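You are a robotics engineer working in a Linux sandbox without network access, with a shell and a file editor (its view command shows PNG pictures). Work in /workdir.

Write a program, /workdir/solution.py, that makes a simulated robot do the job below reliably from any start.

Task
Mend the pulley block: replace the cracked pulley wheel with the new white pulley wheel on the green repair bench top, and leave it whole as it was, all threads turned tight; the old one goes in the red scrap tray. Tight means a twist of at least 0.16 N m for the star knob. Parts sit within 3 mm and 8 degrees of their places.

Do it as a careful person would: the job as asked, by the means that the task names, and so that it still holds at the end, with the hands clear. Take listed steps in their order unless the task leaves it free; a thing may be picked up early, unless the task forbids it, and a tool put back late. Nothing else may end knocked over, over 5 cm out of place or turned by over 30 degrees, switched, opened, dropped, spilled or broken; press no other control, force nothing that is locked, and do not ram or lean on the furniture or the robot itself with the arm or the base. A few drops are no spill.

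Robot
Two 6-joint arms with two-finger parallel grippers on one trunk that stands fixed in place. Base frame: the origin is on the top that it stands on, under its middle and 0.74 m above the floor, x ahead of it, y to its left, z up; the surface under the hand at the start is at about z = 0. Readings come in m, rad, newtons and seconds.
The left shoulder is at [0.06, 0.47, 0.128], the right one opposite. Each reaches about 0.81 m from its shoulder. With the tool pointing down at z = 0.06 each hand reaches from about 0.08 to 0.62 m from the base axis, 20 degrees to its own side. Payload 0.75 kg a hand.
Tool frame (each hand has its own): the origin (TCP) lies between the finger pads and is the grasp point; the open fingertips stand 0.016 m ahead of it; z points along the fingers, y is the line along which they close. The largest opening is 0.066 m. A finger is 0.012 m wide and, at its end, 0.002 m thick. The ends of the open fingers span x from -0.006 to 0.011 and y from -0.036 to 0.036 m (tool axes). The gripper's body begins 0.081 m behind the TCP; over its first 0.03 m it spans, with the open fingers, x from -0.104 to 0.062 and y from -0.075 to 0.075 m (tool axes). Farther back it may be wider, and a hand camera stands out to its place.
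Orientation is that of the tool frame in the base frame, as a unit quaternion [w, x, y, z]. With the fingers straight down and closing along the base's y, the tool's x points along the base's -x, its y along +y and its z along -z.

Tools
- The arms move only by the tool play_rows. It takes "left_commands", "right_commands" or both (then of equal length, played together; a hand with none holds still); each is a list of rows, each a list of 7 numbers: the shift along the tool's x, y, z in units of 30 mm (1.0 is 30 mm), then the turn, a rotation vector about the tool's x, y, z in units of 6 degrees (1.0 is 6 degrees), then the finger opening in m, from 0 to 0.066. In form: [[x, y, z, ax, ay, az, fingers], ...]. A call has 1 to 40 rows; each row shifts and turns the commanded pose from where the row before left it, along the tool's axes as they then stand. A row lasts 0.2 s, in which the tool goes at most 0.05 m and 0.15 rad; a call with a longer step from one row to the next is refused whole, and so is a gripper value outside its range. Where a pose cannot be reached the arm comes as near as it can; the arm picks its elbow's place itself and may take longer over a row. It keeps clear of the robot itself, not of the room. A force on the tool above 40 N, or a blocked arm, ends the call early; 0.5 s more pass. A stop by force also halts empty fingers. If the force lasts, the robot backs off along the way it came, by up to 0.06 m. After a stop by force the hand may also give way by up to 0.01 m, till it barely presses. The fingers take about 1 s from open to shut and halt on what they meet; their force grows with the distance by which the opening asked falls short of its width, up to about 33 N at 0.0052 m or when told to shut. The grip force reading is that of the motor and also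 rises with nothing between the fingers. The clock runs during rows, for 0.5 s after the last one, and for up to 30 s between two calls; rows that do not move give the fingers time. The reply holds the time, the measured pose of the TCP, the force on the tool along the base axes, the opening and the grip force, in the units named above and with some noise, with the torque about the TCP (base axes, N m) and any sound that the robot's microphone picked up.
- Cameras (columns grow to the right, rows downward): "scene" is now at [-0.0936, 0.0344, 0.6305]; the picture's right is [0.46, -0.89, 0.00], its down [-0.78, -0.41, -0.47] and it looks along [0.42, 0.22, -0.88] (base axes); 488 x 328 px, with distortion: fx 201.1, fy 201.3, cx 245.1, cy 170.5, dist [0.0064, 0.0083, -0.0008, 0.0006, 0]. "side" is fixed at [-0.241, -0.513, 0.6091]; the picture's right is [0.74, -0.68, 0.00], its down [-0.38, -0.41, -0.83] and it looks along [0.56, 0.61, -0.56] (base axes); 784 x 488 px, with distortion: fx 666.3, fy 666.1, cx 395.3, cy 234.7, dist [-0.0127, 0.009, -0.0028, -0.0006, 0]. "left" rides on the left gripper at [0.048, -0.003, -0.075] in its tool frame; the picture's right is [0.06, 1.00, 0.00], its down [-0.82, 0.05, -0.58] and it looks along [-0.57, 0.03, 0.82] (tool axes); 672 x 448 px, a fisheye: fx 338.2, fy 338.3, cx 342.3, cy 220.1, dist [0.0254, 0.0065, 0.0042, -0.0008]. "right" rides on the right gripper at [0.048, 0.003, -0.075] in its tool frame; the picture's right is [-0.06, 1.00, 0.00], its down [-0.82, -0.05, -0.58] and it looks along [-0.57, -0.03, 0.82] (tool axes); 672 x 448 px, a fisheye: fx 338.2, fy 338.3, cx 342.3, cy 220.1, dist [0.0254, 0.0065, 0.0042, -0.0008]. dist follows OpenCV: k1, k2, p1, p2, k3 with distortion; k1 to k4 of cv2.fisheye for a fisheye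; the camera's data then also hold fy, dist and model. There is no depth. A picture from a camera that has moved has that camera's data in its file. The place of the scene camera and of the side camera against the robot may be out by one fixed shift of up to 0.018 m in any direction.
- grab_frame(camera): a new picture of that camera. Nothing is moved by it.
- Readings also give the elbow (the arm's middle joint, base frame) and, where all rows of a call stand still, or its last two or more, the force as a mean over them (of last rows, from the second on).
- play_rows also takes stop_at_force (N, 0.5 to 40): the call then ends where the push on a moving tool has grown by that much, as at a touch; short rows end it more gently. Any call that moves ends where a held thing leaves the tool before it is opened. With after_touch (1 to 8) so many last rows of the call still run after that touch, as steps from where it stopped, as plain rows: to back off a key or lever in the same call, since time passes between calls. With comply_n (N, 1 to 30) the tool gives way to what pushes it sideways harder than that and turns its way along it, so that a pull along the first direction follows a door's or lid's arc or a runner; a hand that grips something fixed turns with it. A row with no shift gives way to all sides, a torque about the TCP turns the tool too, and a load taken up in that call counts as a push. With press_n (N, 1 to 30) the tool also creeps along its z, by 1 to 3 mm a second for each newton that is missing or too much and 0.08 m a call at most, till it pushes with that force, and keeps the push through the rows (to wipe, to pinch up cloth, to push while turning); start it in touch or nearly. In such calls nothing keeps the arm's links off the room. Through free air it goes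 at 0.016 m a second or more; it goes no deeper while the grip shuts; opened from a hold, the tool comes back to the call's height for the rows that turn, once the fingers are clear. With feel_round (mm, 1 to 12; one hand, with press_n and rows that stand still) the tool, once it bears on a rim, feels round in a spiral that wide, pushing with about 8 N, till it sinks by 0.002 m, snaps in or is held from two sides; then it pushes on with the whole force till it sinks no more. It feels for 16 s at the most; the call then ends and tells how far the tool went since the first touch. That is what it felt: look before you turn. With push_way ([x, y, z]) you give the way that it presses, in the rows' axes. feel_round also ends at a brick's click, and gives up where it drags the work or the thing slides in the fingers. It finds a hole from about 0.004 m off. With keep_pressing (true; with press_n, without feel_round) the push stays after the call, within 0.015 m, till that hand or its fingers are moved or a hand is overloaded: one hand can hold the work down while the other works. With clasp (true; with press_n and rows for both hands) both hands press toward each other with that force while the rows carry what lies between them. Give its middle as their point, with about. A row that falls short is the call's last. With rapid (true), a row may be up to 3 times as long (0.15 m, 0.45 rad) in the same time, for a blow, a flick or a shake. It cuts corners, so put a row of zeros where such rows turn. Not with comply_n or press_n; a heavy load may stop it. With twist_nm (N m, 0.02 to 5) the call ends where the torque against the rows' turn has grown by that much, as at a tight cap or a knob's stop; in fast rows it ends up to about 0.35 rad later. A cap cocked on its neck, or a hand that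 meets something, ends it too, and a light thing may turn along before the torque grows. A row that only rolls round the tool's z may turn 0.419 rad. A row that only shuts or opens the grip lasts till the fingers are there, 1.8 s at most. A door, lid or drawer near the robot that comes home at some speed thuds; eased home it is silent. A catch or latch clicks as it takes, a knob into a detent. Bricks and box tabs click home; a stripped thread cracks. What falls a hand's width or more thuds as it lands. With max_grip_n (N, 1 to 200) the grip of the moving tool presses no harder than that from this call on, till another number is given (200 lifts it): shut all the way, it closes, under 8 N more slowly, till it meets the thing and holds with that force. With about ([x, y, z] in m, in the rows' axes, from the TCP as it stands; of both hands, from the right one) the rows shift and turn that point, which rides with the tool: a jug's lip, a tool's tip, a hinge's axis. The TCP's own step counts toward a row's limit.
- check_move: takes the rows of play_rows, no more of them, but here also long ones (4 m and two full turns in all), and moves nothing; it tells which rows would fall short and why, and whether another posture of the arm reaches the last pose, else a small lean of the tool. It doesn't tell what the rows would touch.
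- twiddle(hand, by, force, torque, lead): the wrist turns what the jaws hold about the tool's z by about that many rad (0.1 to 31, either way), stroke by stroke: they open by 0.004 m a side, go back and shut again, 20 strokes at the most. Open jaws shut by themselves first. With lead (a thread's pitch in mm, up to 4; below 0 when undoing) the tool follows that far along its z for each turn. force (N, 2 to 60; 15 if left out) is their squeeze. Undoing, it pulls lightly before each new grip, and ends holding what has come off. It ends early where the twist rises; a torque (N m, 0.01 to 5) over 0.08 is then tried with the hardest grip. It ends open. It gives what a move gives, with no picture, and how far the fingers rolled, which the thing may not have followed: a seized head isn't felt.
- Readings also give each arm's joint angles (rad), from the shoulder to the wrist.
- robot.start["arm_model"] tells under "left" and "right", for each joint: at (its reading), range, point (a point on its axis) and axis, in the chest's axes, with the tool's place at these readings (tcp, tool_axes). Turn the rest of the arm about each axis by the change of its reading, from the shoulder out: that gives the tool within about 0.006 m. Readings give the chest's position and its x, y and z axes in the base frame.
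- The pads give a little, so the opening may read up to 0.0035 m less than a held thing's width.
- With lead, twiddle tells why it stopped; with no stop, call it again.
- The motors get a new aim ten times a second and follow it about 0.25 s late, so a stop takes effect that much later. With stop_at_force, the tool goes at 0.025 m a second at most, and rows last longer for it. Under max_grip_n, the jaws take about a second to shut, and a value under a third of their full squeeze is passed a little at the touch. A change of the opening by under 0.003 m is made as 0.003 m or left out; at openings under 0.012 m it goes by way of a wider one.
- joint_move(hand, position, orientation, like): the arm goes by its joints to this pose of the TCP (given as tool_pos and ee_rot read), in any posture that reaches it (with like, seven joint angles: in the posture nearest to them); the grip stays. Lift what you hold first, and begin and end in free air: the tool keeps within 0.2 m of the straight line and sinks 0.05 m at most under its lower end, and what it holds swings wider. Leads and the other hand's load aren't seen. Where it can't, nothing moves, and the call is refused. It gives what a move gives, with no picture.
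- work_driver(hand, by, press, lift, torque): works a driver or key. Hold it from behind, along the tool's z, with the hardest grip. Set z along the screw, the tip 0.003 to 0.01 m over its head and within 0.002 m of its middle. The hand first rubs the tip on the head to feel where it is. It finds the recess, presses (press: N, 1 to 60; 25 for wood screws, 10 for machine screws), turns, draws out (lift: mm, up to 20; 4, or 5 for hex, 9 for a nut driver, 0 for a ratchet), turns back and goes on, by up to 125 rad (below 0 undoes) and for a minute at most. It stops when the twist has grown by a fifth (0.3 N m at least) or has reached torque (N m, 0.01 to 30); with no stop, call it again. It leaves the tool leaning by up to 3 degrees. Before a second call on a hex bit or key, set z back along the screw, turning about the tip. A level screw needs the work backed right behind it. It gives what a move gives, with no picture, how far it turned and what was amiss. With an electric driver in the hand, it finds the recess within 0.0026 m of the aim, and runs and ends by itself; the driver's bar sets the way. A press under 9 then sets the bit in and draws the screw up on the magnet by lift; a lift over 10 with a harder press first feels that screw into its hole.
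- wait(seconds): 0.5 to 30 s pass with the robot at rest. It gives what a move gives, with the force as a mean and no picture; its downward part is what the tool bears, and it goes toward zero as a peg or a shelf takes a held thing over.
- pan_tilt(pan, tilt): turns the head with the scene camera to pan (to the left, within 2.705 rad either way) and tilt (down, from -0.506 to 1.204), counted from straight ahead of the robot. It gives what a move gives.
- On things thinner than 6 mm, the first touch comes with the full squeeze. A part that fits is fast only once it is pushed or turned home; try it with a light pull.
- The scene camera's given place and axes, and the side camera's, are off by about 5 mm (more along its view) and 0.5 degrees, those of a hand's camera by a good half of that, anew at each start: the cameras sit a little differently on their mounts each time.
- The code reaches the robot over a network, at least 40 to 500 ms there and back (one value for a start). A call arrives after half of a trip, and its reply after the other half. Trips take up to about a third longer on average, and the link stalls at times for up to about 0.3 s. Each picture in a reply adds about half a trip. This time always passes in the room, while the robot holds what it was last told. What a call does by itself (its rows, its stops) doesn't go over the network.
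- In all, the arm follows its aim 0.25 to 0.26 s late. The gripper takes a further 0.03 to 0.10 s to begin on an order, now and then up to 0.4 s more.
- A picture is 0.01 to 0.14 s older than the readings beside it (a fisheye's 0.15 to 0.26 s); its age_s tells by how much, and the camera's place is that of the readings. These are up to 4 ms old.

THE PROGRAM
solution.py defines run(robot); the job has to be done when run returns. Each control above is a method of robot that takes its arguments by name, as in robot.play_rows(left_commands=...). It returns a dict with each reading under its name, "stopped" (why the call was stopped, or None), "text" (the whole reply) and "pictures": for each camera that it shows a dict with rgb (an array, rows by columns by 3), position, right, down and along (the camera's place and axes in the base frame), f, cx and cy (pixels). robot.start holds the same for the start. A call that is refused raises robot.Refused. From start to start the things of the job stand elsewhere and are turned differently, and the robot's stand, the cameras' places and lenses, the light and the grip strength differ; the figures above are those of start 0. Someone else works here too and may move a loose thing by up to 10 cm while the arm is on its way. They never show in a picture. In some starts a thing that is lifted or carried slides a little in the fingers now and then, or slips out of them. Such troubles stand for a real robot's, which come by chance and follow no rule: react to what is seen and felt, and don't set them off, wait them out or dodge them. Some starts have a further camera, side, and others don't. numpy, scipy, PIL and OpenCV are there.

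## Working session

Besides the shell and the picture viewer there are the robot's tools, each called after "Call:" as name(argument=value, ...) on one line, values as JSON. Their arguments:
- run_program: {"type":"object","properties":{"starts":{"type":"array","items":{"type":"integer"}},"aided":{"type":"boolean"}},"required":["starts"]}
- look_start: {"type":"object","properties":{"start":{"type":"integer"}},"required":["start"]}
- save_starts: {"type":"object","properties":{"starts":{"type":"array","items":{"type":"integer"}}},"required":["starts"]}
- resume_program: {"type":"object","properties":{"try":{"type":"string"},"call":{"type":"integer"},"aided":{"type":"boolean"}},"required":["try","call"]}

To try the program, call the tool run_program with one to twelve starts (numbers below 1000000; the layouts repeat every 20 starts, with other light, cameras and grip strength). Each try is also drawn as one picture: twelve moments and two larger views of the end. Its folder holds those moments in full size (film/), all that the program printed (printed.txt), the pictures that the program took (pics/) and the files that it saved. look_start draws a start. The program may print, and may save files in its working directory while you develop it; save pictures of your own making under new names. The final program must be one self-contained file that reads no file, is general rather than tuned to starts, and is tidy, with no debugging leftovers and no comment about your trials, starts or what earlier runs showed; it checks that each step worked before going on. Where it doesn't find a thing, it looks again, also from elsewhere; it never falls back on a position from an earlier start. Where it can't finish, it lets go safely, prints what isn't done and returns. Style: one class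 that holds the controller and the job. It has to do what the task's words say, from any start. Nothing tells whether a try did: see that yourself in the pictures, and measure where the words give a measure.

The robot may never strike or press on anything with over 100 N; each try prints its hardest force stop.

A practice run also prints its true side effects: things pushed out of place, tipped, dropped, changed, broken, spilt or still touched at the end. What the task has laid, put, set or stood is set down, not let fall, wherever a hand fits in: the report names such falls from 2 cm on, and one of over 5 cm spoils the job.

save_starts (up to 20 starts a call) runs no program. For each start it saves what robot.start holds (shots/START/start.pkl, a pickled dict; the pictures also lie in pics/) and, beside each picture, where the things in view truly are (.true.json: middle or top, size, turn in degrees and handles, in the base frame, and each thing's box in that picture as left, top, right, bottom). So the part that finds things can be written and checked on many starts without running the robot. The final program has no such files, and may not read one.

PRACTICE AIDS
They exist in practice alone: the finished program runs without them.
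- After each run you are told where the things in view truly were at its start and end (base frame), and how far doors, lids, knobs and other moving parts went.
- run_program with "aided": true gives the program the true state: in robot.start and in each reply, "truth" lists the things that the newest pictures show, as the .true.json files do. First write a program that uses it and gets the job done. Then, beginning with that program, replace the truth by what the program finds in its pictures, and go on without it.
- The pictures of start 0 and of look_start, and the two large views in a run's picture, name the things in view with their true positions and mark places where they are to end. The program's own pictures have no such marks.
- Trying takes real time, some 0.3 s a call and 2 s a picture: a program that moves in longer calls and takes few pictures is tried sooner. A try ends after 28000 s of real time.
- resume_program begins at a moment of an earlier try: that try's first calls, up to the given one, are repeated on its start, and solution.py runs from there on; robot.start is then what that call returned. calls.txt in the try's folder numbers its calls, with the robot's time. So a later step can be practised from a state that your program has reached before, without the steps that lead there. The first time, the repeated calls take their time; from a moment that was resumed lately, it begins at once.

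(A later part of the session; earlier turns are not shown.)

Call:
run_program(starts=[422,440,441,442,443,444,445,446,447,448,449])

```text
start 422: the program ran to its end; ended at 758 s after 382 calls; force stops 0; side effects: none; picture: runs/052_start422/film.png
truly, at the start (base frame, m): white pulley wheel middle [0.25, 0.1, 0.037], turned -90.0 degrees; white pulley wheel middle [0.154, 0.154, 0.009], turned 176.0 degrees; cover plate middle [0.25, 0.057, 0.058], turned -90.0 degrees; thick washer middle [0.25, 0.1, 0.066], turned -90.0 degrees; thick washer middle [0.25, 0.014, 0.066], turned -90.0 degrees; star knob middle [0.25, 0.1, 0.084], turned -90.0 degrees; star knob middle [0.25, 0.014, 0.084], turned -90.0 degrees; cracked pulley wheel middle [0.25, 0.015, 0.037], turned -90.0 degrees; red scrap tray top [0.134, -0.154, 0.004], turned -87.0 degrees; axle plate middle [0.25, 0.057, 0.047], turned -90.0 degrees; pulley leaflet middle [0.543, 0.145, 0.133], turned -86.0 degrees; tap body middle [0.318, -0.312, 0.032], turned -90.0 degrees; valve stem middle [0.23, -0.288, 0.041], turned -90.0 degrees; red scrap tray middle [0.134, -0.154, 0.016], turned -87.0 degrees; valve stem middle [0.23, -0.333, 0.041], turned -90.0 degrees; black gasket middle [0.23, -0.374, 0.039], turned -90.0 degrees
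truly, at the end (base frame, m): white pulley wheel middle [0.25, 0.1, 0.037], turned -90.0 degrees; white pulley wheel middle [0.25, 0.014, 0.037], turned 146.0 degrees; cover plate middle [0.25, 0.057, 0.058], turned -90.0 degrees; thick washer middle [0.251, 0.1, 0.066], turned -105.0 degrees; thick washer middle [0.25, 0.014, 0.066], turned -90.0 degrees; star knob middle [0.25, 0.1, 0.084], turned 91.0 degrees; star knob middle [0.25, 0.014, 0.084], turned -156.0 degrees; cracked pulley wheel middle [0.133, -0.157, 0.013], turned -105.0 degrees; red scrap tray top [0.134, -0.154, 0.004], turned -87.0 degrees; black gasket middle [0.23, -0.374, 0.039], turned -90.0 degrees; black gasket middle [0.23, -0.416, 0.039], turned -90.0 degrees; tap body middle [0.318, -0.392, 0.032], turned -90.0 degrees; valve stem middle [0.23, -0.333, 0.041], turned -90.0 degrees; tap body middle [0.318, -0.312, 0.032], turned -90.0 degrees; valve stem middle [0.23, -0.288, 0.041], turned -90.0 degrees; red scrap tray middle [0.134, -0.154, 0.016], turned -87.0 degrees
truly, parts that move: yellow welcome box lid flap turns from 90 (shut) to 0 (open) degrees: 0 at the start, 0 to 0 on the way, 0 at the end

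start 440: the program ran to its end; ended at 834 s after 373 calls; force stops 0; side effects: none; picture: runs/052_start440/film.png
truly, at the start (base frame, m): white pulley wheel middle [0.25, 0.101, 0.037], turned -90.0 degrees; white pulley wheel middle [0.175, 0.279, 0.009], turned 71.0 degrees; cover plate middle [0.25, 0.058, 0.058], turned -90.0 degrees; thick washer middle [0.25, 0.101, 0.066], turned -90.0 degrees; thick washer middle [0.25, 0.015, 0.066], turned -90.0 degrees; star knob middle [0.25, 0.101, 0.084], turned -90.0 degrees; star knob middle [0.25, 0.015, 0.084], turned -90.0 degrees; cracked pulley wheel middle [0.25, 0.015, 0.037], turned -90.0 degrees; red scrap tray top [0.174, -0.145, 0.004], turned -79.0 degrees; pulley leaflet middle [0.513, -0.055, 0.133], turned -86.0 degrees; axle plate middle [0.25, 0.058, 0.047], turned -90.0 degrees; red scrap tray middle [0.174, -0.145, 0.016], turned -79.0 degrees; tap body middle [0.318, -0.312, 0.032], turned -90.0 degrees; valve stem middle [0.23, -0.287, 0.041], turned -90.0 degrees; valve stem middle [0.23, -0.332, 0.041], turned -90.0 degrees; black gasket middle [0.23, -0.374, 0.039], turned -90.0 degrees
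truly, at the end (base frame, m): white pulley wheel middle [0.25, 0.101, 0.037], turned -90.0 degrees; white pulley wheel middle [0.25, 0.014, 0.037], turned 41.0 degrees; cover plate middle [0.25, 0.057, 0.058], turned -90.0 degrees; thick washer middle [0.25, 0.1, 0.066], turned -105.0 degrees; thick washer middle [0.25, 0.014, 0.066], turned 119.0 degrees; star knob middle [0.25, 0.1, 0.084], turned 90.0 degrees; star knob middle [0.25, 0.014, 0.084], turned 145.0 degrees; cracked pulley wheel middle [0.174, -0.145, 0.013], turned -105.0 degrees; red scrap tray top [0.174, -0.144, 0.004], turned -79.0 degrees; black gasket middle [0.23, -0.374, 0.039], turned -90.0 degrees; black gasket middle [0.23, -0.416, 0.039], turned -90.0 degrees; tap body middle [0.318, -0.392, 0.032], turned -90.0 degrees; valve stem middle [0.23, -0.332, 0.041], turned -90.0 degrees; tap body middle [0.318, -0.312, 0.032], turned -90.0 degrees; valve stem middle [0.23, -0.287, 0.041], turned -90.0 degrees; red scrap tray middle [0.174, -0.144, 0.016], turned -79.0 degrees

start 441: the program ran to its end; ended at 720 s after 361 calls; force stops 0; side effects: none; picture: runs/052_start441/film.png
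truly, at the start (base frame, m): white pulley wheel middle [0.25, 0.1, 0.037], turned -90.0 degrees; white pulley wheel middle [0.351, 0.064, 0.009], turned 30.0 degrees; cover plate middle [0.25, 0.057, 0.058], turned -90.0 degrees; thick washer middle [0.25, 0.1, 0.066], turned -90.0 degrees; thick washer middle [0.25, 0.014, 0.066], turned -90.0 degrees; star knob middle [0.25, 0.1, 0.084], turned -90.0 degrees; star knob middle [0.25, 0.014, 0.084], turned -90.0 degrees; cracked pulley wheel middle [0.25, 0.015, 0.037], turned -90.0 degrees; red scrap tray top [0.135, -0.131, 0.004], turned -85.0 degrees; pulley leaflet middle [0.559, -0.046, 0.133], turned -76.0 degrees; axle plate middle [0.25, 0.057, 0.047], turned -90.0 degrees; red scrap tray middle [0.135, -0.131, 0.016], turned -85.0 degrees; tap body middle [0.318, -0.312, 0.032], turned -90.0 degrees; valve stem middle [0.23, -0.288, 0.041], turned -90.0 degrees; valve stem middle [0.23, -0.333, 0.041], turned -90.0 degrees; black gasket middle [0.23, -0.374, 0.039], turned -90.0 degrees
truly, at the end (base frame, m): white pulley wheel middle [0.25, 0.101, 0.037], turned -91.0 degrees; white pulley wheel middle [0.25, 0.015, 0.037], turned 15.0 degrees; cover plate middle [0.25, 0.057, 0.058], turned -90.0 degrees; thick washer middle [0.251, 0.1, 0.066], turned -105.0 degrees; thick washer middle [0.25, 0.014, 0.066], turned -60.0 degrees; star knob middle [0.25, 0.101, 0.084], turned 96.0 degrees; star knob middle [0.25, 0.015, 0.084], turned 151.0 degrees; cracked pulley wheel middle [0.133, -0.128, 0.013], turned -105.0 degrees; red scrap tray top [0.135, -0.131, 0.004], turned -85.0 degrees; black gasket middle [0.23, -0.374, 0.039], turned -90.0 degrees; black gasket middle [0.23, -0.416, 0.039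], turned -90.0 degrees; tap body middle [0.318, -0.392, 0.032], turned -90.0 degrees; valve stem middle [0.23, -0.333, 0.041], turned -90.0 degrees; tap body middle [0.318, -0.312, 0.032], turned -90.0 degrees; valve stem middle [0.23, -0.288, 0.041], turned -90.0 degrees; red scrap tray middle [0.135, -0.131, 0.016], turned -85.0 degrees

start 442: the program ran to its end; ended at 866 s after 377 calls; force stops 0; side effects: none; picture: runs/052_start442/film.png
truly, at the start (base frame, m): white pulley wheel middle [0.25, 0.1, 0.037], turned -90.0 degrees; white pulley wheel middle [0.154, 0.154, 0.009], turned 176.0 degrees; cover plate middle [0.25, 0.057, 0.058], turned -90.0 degrees; thick washer middle [0.25, 0.1, 0.066], turned -90.0 degrees; thick washer middle [0.25, 0.014, 0.066], turned -90.0 degrees; star knob middle [0.25, 0.1, 0.084], turned -90.0 degrees; star knob middle [0.25, 0.014, 0.084], turned -90.0 degrees; cracked pulley wheel middle [0.25, 0.015, 0.037], turned -90.0 degrees; red scrap tray top [0.134, -0.154, 0.004], turned -87.0 degrees; pulley leaflet middle [0.543, 0.145, 0.133], turned -86.0 degrees; axle plate middle [0.25, 0.057, 0.047], turned -90.0 degrees; red scrap tray middle [0.134, -0.154, 0.016], turned -87.0 degrees; valve stem middle [0.23, -0.288, 0.041], turned -90.0 degrees; tap body middle [0.318, -0.312, 0.032], turned -90.0 degrees; valve stem middle [0.23, -0.333, 0.041], turned -90.0 degrees; black gasket middle [0.23, -0.374, 0.039], turned -90.0 degrees
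truly, at the end (base frame, m): white pulley wheel middle [0.25, 0.101, 0.037], turned -91.0 degrees; white pulley wheel middle [0.249, 0.014, 0.037], turned 145.0 degrees; cover plate middle [0.25, 0.057, 0.058], turned -90.0 degrees; thick washer middle [0.251, 0.1, 0.066], turned -90.0 degrees; thick washer middle [0.25, 0.015, 0.066], turned -91.0 degrees; star knob middle [0.25, 0.101, 0.084], turned 90.0 degrees; star knob middle [0.25, 0.015, 0.084], turned -155.0 degrees; cracked pulley wheel middle [0.134, -0.155, 0.013], turned -105.0 degrees; red scrap tray top [0.134, -0.154, 0.004], turned -87.0 degrees; black gasket middle [0.23, -0.374, 0.039], turned -90.0 degrees; black gasket middle [0.23, -0.416, 0.039], turned -90.0 degrees; tap body middle [0.318, -0.392, 0.032], turned -90.0 degrees; valve stem middle [0.23, -0.333, 0.041], turned -90.0 degrees; tap body middle [0.318, -0.312, 0.032], turned -90.0 degrees; valve stem middle [0.23, -0.288, 0.041], turned -90.0 degrees; red scrap tray middle [0.134, -0.154, 0.016], turned -87.0 degrees
truly, parts that move: yellow welcome box lid flap turns from 90 (shut) to 0 (open) degrees: 0 at the start, 0 to 0 on the way, 0 at the end

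start 443: the program ran to its end; ended at 770 s after 380 calls; force stops 0; side effects: none; picture: runs/052_start443/film.png
truly, at the start (base frame, m): white pulley wheel middle [0.25, 0.101, 0.037], turned -90.0 degrees; white pulley wheel middle [0.368, 0.029, 0.009], turned 66.0 degrees; cover plate middle [0.25, 0.058, 0.058], turned -90.0 degrees; thick washer middle [0.25, 0.101, 0.066], turned -90.0 degrees; thick washer middle [0.25, 0.015, 0.066], turned -90.0 degrees; star knob middle [0.25, 0.101, 0.084], turned -90.0 degrees; star knob middle [0.25, 0.015, 0.084], turned -90.0 degrees; cracked pulley wheel middle [0.25, 0.015, 0.037], turned -90.0 degrees; red scrap tray top [0.343, -0.144, 0.004], turned -74.0 degrees; red scrap tray middle [0.343, -0.144, 0.016], turned -74.0 degrees; pulley leaflet middle [0.556, -0.073, 0.133], turned -97.0 degrees; axle plate middle [0.25, 0.058, 0.047], turned -90.0 degrees; tap body middle [0.318, -0.312, 0.032], turned -90.0 degrees; valve stem middle [0.23, -0.287, 0.041], turned -90.0 degrees; valve stem middle [0.23, -0.332, 0.041], turned -90.0 degrees; black gasket middle [0.23, -0.374, 0.039], turned -90.0 degrees
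truly, at the end (base frame, m): white pulley wheel middle [0.25, 0.101, 0.037], turned -90.0 degrees; white pulley wheel middle [0.25, 0.015, 0.037], turned 46.0 degrees; cover plate middle [0.249, 0.058, 0.058], turned -90.0 degrees; thick washer middle [0.25, 0.101, 0.066], turned -135.0 degrees; thick washer middle [0.249, 0.015, 0.066], turned -121.0 degrees; star knob middle [0.25, 0.101, 0.084], turned 151.0 degrees; star knob middle [0.25, 0.015, 0.084], turned -95.0 degrees; cracked pulley wheel middle [0.341, -0.142, 0.013], turned -135.0 degrees; red scrap tray top [0.343, -0.144, 0.004], turned -74.0 degrees; black gasket middle [0.23, -0.374, 0.039], turned -90.0 degrees; black gasket middle [0.23, -0.416, 0.039], turned -90.0 degrees; tap body middle [0.318, -0.392, 0.032], turned -90.0 degrees; valve stem middle [0.23, -0.332, 0.041], turned -90.0 degrees; tap body middle [0.318, -0.312, 0.032], turned -90.0 degrees; valve stem middle [0.23, -0.287, 0.041], turned -90.0 degrees; red scrap tray middle [0.343, -0.144, 0.016], turned -74.0 degrees
Trying again, because the cover slipped out of the fingers.

start 444: the program ran to its end; ended at 783 s after 398 calls; force stops 0; side effects: none; picture: runs/052_start444/film.png
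truly, at the start (base frame, m): white pulley wheel middle [0.25, 0.051, 0.037], turned -90.0 degrees; white pulley wheel middle [0.231, 0.201, 0.009], turned -165.0 degrees; cover plate middle [0.25, 0.008, 0.058], turned -90.0 degrees; thick washer middle [0.25, 0.051, 0.066], turned -90.0 degrees; thick washer middle [0.25, -0.035, 0.066], turned -90.0 degrees; star knob middle [0.25, 0.051, 0.084], turned -90.0 degrees; star knob middle [0.25, -0.035, 0.084], turned -90.0 degrees; cracked pulley wheel middle [0.25, -0.035, 0.037], turned -90.0 degrees; red scrap tray top [0.32, -0.211, 0.004], turned -119.0 degrees; axle plate middle [0.25, 0.008, 0.047], turned -90.0 degrees; red scrap tray middle [0.32, -0.211, 0.016], turned -119.0 degrees; valve stem middle [0.23, -0.337, 0.041], turned -90.0 degrees; tap body middle [0.318, -0.362, 0.032], turned -90.0 degrees; pulley leaflet middle [0.622, 0.016, 0.133], turned -89.0 degrees; valve stem middle [0.23, -0.382, 0.041], turned -90.0 degrees; black gasket middle [0.23, -0.424, 0.039], turned -90.0 degrees
truly, at the end (base frame, m): white pulley wheel middle [0.25, 0.051, 0.037], turned -90.0 degrees; white pulley wheel middle [0.25, -0.035, 0.037], turned 164.0 degrees; cover plate middle [0.25, 0.008, 0.058], turned -91.0 degrees; thick washer middle [0.251, 0.05, 0.066], turned -151.0 degrees; thick washer middle [0.25, -0.035, 0.066], turned -60.0 degrees; star knob middle [0.25, 0.051, 0.084], turned 92.0 degrees; star knob middle [0.25, -0.035, 0.084], turned 145.0 degrees; cracked pulley wheel middle [0.319, -0.211, 0.013], turned -135.0 degrees; red scrap tray top [0.32, -0.211, 0.004], turned -119.0 degrees; black gasket middle [0.23, -0.424, 0.039], turned -90.0 degrees; valve stem middle [0.23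, -0.382, 0.041], turned -90.0 degrees; tap body middle [0.318, -0.362, 0.032], turned -90.0 degrees; valve stem middle [0.23, -0.337, 0.041], turned -90.0 degrees; tap body middle [0.318, -0.442, 0.032], turned -90.0 degrees; black gasket middle [0.23, -0.466, 0.039], turned -90.0 degrees; red scrap tray middle [0.32, -0.211, 0.016], turned -119.0 degrees
truly, parts that move: yellow welcome box lid flap turns from 90 (shut) to 0 (open) degrees: 0 at the start, 0 to 0 on the way, 0 at the end

start 445: the program ran to its end; ended at 831 s after 392 calls; force stops 0; side effects: none; picture: runs/052_start445/film.png
truly, at the start (base frame, m): white pulley wheel middle [0.25, 0.101, 0.037], turned -90.0 degrees; white pulley wheel middle [0.085, 0.223, 0.009], turned 138.0 degrees; cover plate middle [0.25, 0.058, 0.058], turned -90.0 degrees; thick washer middle [0.25, 0.101, 0.066], turned -90.0 degrees; thick washer middle [0.25, 0.015, 0.066], turned -90.0 degrees; star knob middle [0.25, 0.101, 0.084], turned -90.0 degrees; star knob middle [0.25, 0.015, 0.084], turned -90.0 degrees; cracked pulley wheel middle [0.25, 0.015, 0.037], turned -90.0 degrees; red scrap tray top [0.22, -0.137, 0.004], turned -97.0 degrees; red scrap tray middle [0.22, -0.137, 0.016], turned -97.0 degrees; pulley leaflet middle [0.478, 0.07, 0.133], turned -80.0 degrees; axle plate middle [0.25, 0.058, 0.047], turned -90.0 degrees; tap body middle [0.318, -0.312, 0.032], turned -90.0 degrees; valve stem middle [0.23, -0.287, 0.041], turned -90.0 degrees; valve stem middle [0.23, -0.332, 0.041], turned -90.0 degrees; black gasket middle [0.23, -0.374, 0.039], turned -90.0 degrees
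truly, at the end (base frame, m): white pulley wheel middle [0.25, 0.101, 0.037], turned -90.0 degrees; white pulley wheel middle [0.25, 0.015, 0.037], turned 137.0 degrees; cover plate middle [0.251, 0.057, 0.058], turned -90.0 degrees; thick washer middle [0.251, 0.101, 0.066], turned -90.0 degrees; thick washer middle [0.25, 0.015, 0.066], turned -89.0 degrees; star knob middle [0.25, 0.101, 0.084], turned 93.0 degrees; star knob middle [0.25, 0.015, 0.084], turned 150.0 degrees; cracked pulley wheel middle [0.219, -0.139, 0.013], turned -120.0 degrees; red scrap tray top [0.22, -0.137, 0.004], turned -97.0 degrees; black gasket middle [0.23, -0.374, 0.039], turned -90.0 degrees; black gasket middle [0.23, -0.416, 0.039], turned -90.0 degrees; tap body middle [0.318, -0.392, 0.032], turned -90.0 degrees; valve stem middle [0.23, -0.332, 0.041], turned -90.0 degrees; tap body middle [0.318, -0.312, 0.032], turned -90.0 degrees; valve stem middle [0.23, -0.287, 0.041], turned -90.0 degrees; red scrap tray middle [0.22, -0.137, 0.016], turned -97.0 degrees
truly, parts that move: yellow welcome box lid flap turns from 90 (shut) to 0 (open) degrees: 0 at the start, 0 to 0 on the way, 0 at the end

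start 446: the program ran to its end; ended at 782 s after 388 calls; force stops 0; side effects: none; picture: runs/052_start446/film.png
truly, at the start (base frame, m): white pulley wheel middle [0.25, 0.1, 0.037], turned -90.0 degrees; white pulley wheel middle [0.338, 0.063, 0.009], turned 82.0 degrees; cover plate middle [0.25, 0.057, 0.058], turned -90.0 degrees; thick washer middle [0.25, 0.1, 0.066], turned -90.0 degrees; thick washer middle [0.25, 0.014, 0.066], turned -90.0 degrees; star knob middle [0.25, 0.1, 0.084], turned -90.0 degrees; star knob middle [0.25, 0.014, 0.084], turned -90.0 degrees; cracked pulley wheel middle [0.25, 0.015, 0.037], turned -90.0 degrees; red scrap tray top [0.381, -0.168, 0.004], turned -90.0 degrees; red scrap tray middle [0.381, -0.168, 0.016], turned -90.0 degrees; axle plate middle [0.25, 0.057, 0.047], turned -90.0 degrees; pulley leaflet middle [0.541, 0.13, 0.133], turned -88.0 degrees; tap body middle [0.318, -0.312, 0.032], turned -90.0 degrees; valve stem middle [0.23, -0.288, 0.041], turned -90.0 degrees; valve stem middle [0.23, -0.333, 0.041], turned -90.0 degrees; black gasket middle [0.23, -0.374, 0.039], turned -90.0 degrees
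truly, at the end (base frame, m): white pulley wheel middle [0.25, 0.101, 0.037], turned -90.0 degrees; white pulley wheel middle [0.249, 0.015, 0.037], turned 22.0 degrees; cover plate middle [0.25, 0.058, 0.058], turned -91.0 degrees; thick washer middle [0.251, 0.1, 0.066], turned -90.0 degrees; thick washer middle [0.25, 0.015, 0.066], turned -122.0 degrees; star knob middle [0.25, 0.101, 0.084], turned 93.0 degrees; star knob middle [0.25, 0.015, 0.084], turned -84.0 degrees; cracked pulley wheel middle [0.379, -0.168, 0.013], turned -135.0 degrees; red scrap tray top [0.381, -0.168, 0.004], turned -90.0 degrees; black gasket middle [0.23, -0.416, 0.039], turned -90.0 degrees; black gasket middle [0.23, -0.374, 0.039], turned -90.0 degrees; tap body middle [0.318, -0.392, 0.032], turned -90.0 degrees; valve stem middle [0.23, -0.333, 0.041], turned -90.0 degrees; tap body middle [0.318, -0.312, 0.032], turned -90.0 degrees; valve stem middle [0.23, -0.288, 0.041], turned -90.0 degrees; red scrap tray middle [0.381, -0.168, 0.016], turned -90.0 degrees
truly, parts that move: yellow welcome box lid flap turns from 90 (shut) to 0 (open) degrees: 0 at the start, 0 to 0 on the way, 0 at the end

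start 447: the program ran to its end; ended at 781 s after 363 calls; force stops 0; side effects: none; picture: runs/052_start447/film.png
truly, at the start (base frame, m): white pulley wheel middle [0.25, 0.1, 0.037], turned -90.0 degrees; white pulley wheel middle [0.239, 0.262, 0.009], turned -50.0 degrees; cover plate middle [0.25, 0.057, 0.058], turned -90.0 degrees; thick washer middle [0.25, 0.1, 0.066], turned -90.0 degrees; thick washer middle [0.25, 0.014, 0.066], turned -90.0 degrees; star knob middle [0.25, 0.1, 0.084], turned -90.0 degrees; star knob middle [0.25, 0.014, 0.084], turned -90.0 degrees; cracked pulley wheel middle [0.25, 0.015, 0.037], turned -90.0 degrees; red scrap tray top [0.347, -0.186, 0.004], turned -114.0 degrees; red scrap tray middle [0.347, -0.186, 0.016], turned -114.0 degrees; axle plate middle [0.25, 0.057, 0.047], turned -90.0 degrees; pulley leaflet middle [0.518, 0.188, 0.133], turned -94.0 degrees; valve stem middle [0.23, -0.288, 0.041], turned -90.0 degrees; tap body middle [0.318, -0.312, 0.032], turned -90.0 degrees; valve stem middle [0.23, -0.333, 0.041], turned -90.0 degrees; black gasket middle [0.23, -0.374, 0.039], turned -90.0 degrees
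truly, at the end (base frame, m): white pulley wheel middle [0.25, 0.1, 0.037], turned -90.0 degrees; white pulley wheel middle [0.25, 0.014, 0.037], turned -95.0 degrees; cover plate middle [0.25, 0.058, 0.058], turned -91.0 degrees; thick washer middle [0.251, 0.101, 0.066], turned -46.0 degrees; thick washer middle [0.25, 0.015, 0.066], turned -106.0 degrees; star knob middle [0.25, 0.101, 0.084], turned 152.0 degrees; star knob middle [0.25, 0.015, 0.084], turned -108.0 degrees; cracked pulley wheel middle [0.346, -0.188, 0.013], turned -135.0 degrees; red scrap tray top [0.347, -0.186, 0.004], turned -114.0 degrees; black gasket middle [0.23, -0.416, 0.039], turned -90.0 degrees; black gasket middle [0.23, -0.374, 0.039], turned -90.0 degrees; tap body middle [0.318, -0.392, 0.032], turned -90.0 degrees; valve stem middle [0.23, -0.333, 0.041], turned -90.0 degrees; tap body middle [0.318, -0.312, 0.032], turned -90.0 degrees; valve stem middle [0.23, -0.288, 0.041], turned -90.0 degrees; red scrap tray middle [0.347, -0.186, 0.016], turned -114.0 degrees

start 448: the program ran to its end; ended at 863 s after 392 calls; force stops 0; side effects: none; picture: runs/052_start448/film.png
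truly, at the start (base frame, m): white pulley wheel middle [0.25, 0.15, 0.037], turned -90.0 degrees; white pulley wheel middle [0.288, 0.356, 0.009], turned 81.0 degrees; cover plate middle [0.25, 0.107, 0.058], turned -90.0 degrees; thick washer middle [0.25, 0.15, 0.066], turned -90.0 degrees; thick washer middle [0.25, 0.064, 0.066], turned -90.0 degrees; star knob middle [0.25, 0.15, 0.084], turned -90.0 degrees; star knob middle [0.25, 0.064, 0.084], turned -90.0 degrees; cracked pulley wheel middle [0.25, 0.065, 0.037], turned -90.0 degrees; red scrap tray top [0.149, -0.088, 0.004], turned -117.0 degrees; axle plate middle [0.25, 0.107, 0.047], turned -90.0 degrees; red scrap tray middle [0.149, -0.088, 0.016], turned -117.0 degrees; pulley leaflet middle [0.544, 0.09, 0.133], turned -91.0 degrees; valve stem middle [0.23, -0.238, 0.041], turned -90.0 degrees; tap body middle [0.318, -0.262, 0.032], turned -90.0 degrees; valve stem middle [0.23, -0.283, 0.041], turned -90.0 degrees; black gasket middle [0.23, -0.324, 0.039], turned -90.0 degrees
truly, at the end (base frame, m): white pulley wheel middle [0.251, 0.15, 0.037], turned -91.0 degrees; white pulley wheel middle [0.25, 0.065, 0.037], turned 21.0 degrees; cover plate middle [0.25, 0.108, 0.058], turned -90.0 degrees; thick washer middle [0.251, 0.151, 0.066], turned -135.0 degrees; thick washer middle [0.25, 0.064, 0.066], turned 179.0 degrees; star knob middle [0.25, 0.151, 0.084], turned 158.0 degrees; star knob middle [0.25, 0.065, 0.084], turned 91.0 degrees; cracked pulley wheel middle [0.148, -0.086, 0.013], turned -75.0 degrees; red scrap tray top [0.149, -0.088, 0.004], turned -117.0 degrees; black gasket middle [0.23, -0.366, 0.039], turned -90.0 degrees; black gasket middle [0.23, -0.324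, 0.039], turned -90.0 degrees; tap body middle [0.318, -0.342, 0.032], turned -90.0 degrees; valve stem middle [0.23, -0.283, 0.041], turned -90.0 degrees; tap body middle [0.318, -0.262, 0.032], turned -90.0 degrees; valve stem middle [0.23, -0.238, 0.041], turned -90.0 degrees; axle plate middle [0.25, 0.108, 0.047], turned -90.0 degrees

start 449: the program ran to its end; ended at 830 s after 377 calls; force stops 0; side effects: none; picture: runs/052_start449/film.png
truly, at the start (base frame, m): white pulley wheel middle [0.25, 0.1, 0.037], turned -90.0 degrees; white pulley wheel middle [0.114, 0.335, 0.009], turned -32.0 degrees; cover plate middle [0.25, 0.057, 0.058], turned -90.0 degrees; thick washer middle [0.25, 0.1, 0.066], turned -90.0 degrees; thick washer middle [0.25, 0.014, 0.066], turned -90.0 degrees; star knob middle [0.25, 0.1, 0.084], turned -90.0 degrees; star knob middle [0.25, 0.014, 0.084], turned -90.0 degrees; cracked pulley wheel middle [0.25, 0.015, 0.037], turned -90.0 degrees; red scrap tray top [0.169, -0.146, 0.004], turned -105.0 degrees; pulley leaflet middle [0.499, 0.063, 0.133], turned -100.0 degrees; axle plate middle [0.25, 0.057, 0.047], turned -90.0 degrees; red scrap tray middle [0.169, -0.146, 0.016], turned -105.0 degrees; tap body middle [0.318, -0.312, 0.032], turned -90.0 degrees; valve stem middle [0.23, -0.288, 0.041], turned -90.0 degrees; valve stem middle [0.23, -0.333, 0.041], turned -90.0 degrees; black gasket middle [0.23, -0.374, 0.039], turned -90.0 degrees
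truly, at the end (base frame, m): white pulley wheel middle [0.25, 0.101, 0.037], turned -90.0 degrees; white pulley wheel middle [0.25, 0.014, 0.037], turned -1.0 degrees; cover plate middle [0.25, 0.057, 0.058], turned -90.0 degrees; thick washer middle [0.251, 0.1, 0.066], turned -90.0 degrees; thick washer middle [0.25, 0.014, 0.066], turned -90.0 degrees; star knob middle [0.25, 0.101, 0.084], turned 89.0 degrees; star knob middle [0.25, 0.015, 0.084], turned -155.0 degrees; cracked pulley wheel middle [0.169, -0.144, 0.013], turned -105.0 degrees; red scrap tray top [0.169, -0.146, 0.004], turned -105.0 degrees; black gasket middle [0.23, -0.374, 0.039], turned -90.0 degrees; black gasket middle [0.23, -0.416, 0.039], turned -90.0 degrees; tap body middle [0.318, -0.392, 0.032], turned -90.0 degrees; valve stem middle [0.23, -0.333, 0.041], turned -90.0 degrees; tap body middle [0.318, -0.312, 0.032], turned -90.0 degrees; valve stem middle [0.23, -0.288, 0.041], turned -90.0 degrees; red scrap tray middle [0.169, -0.146, 0.016], turned -105.0 degrees
truly, parts that move: yellow welcome box lid flap turns from 90 (shut) to 0 (open) degrees: 0 at the start, 0 to 0 on the way, 0 at the end
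```

```bash
cd /workdir && for d in runs/052_*; do echo "$d: $(cat $d/printed.txt | tr '\n' ' ' | cut -c1-200)"; done; cmp solution.py dev/job_v16.py && echo v16
```

```text
runs/052_start422: 
runs/052_start440: 
runs/052_start441: 
runs/052_start442: 
runs/052_start443: Trying again, because the cover slipped out of the fingers. 
runs/052_start444: 
runs/052_start445: 
runs/052_start446: 
runs/052_start447: 
runs/052_start448: 
runs/052_start449: 
v16
```

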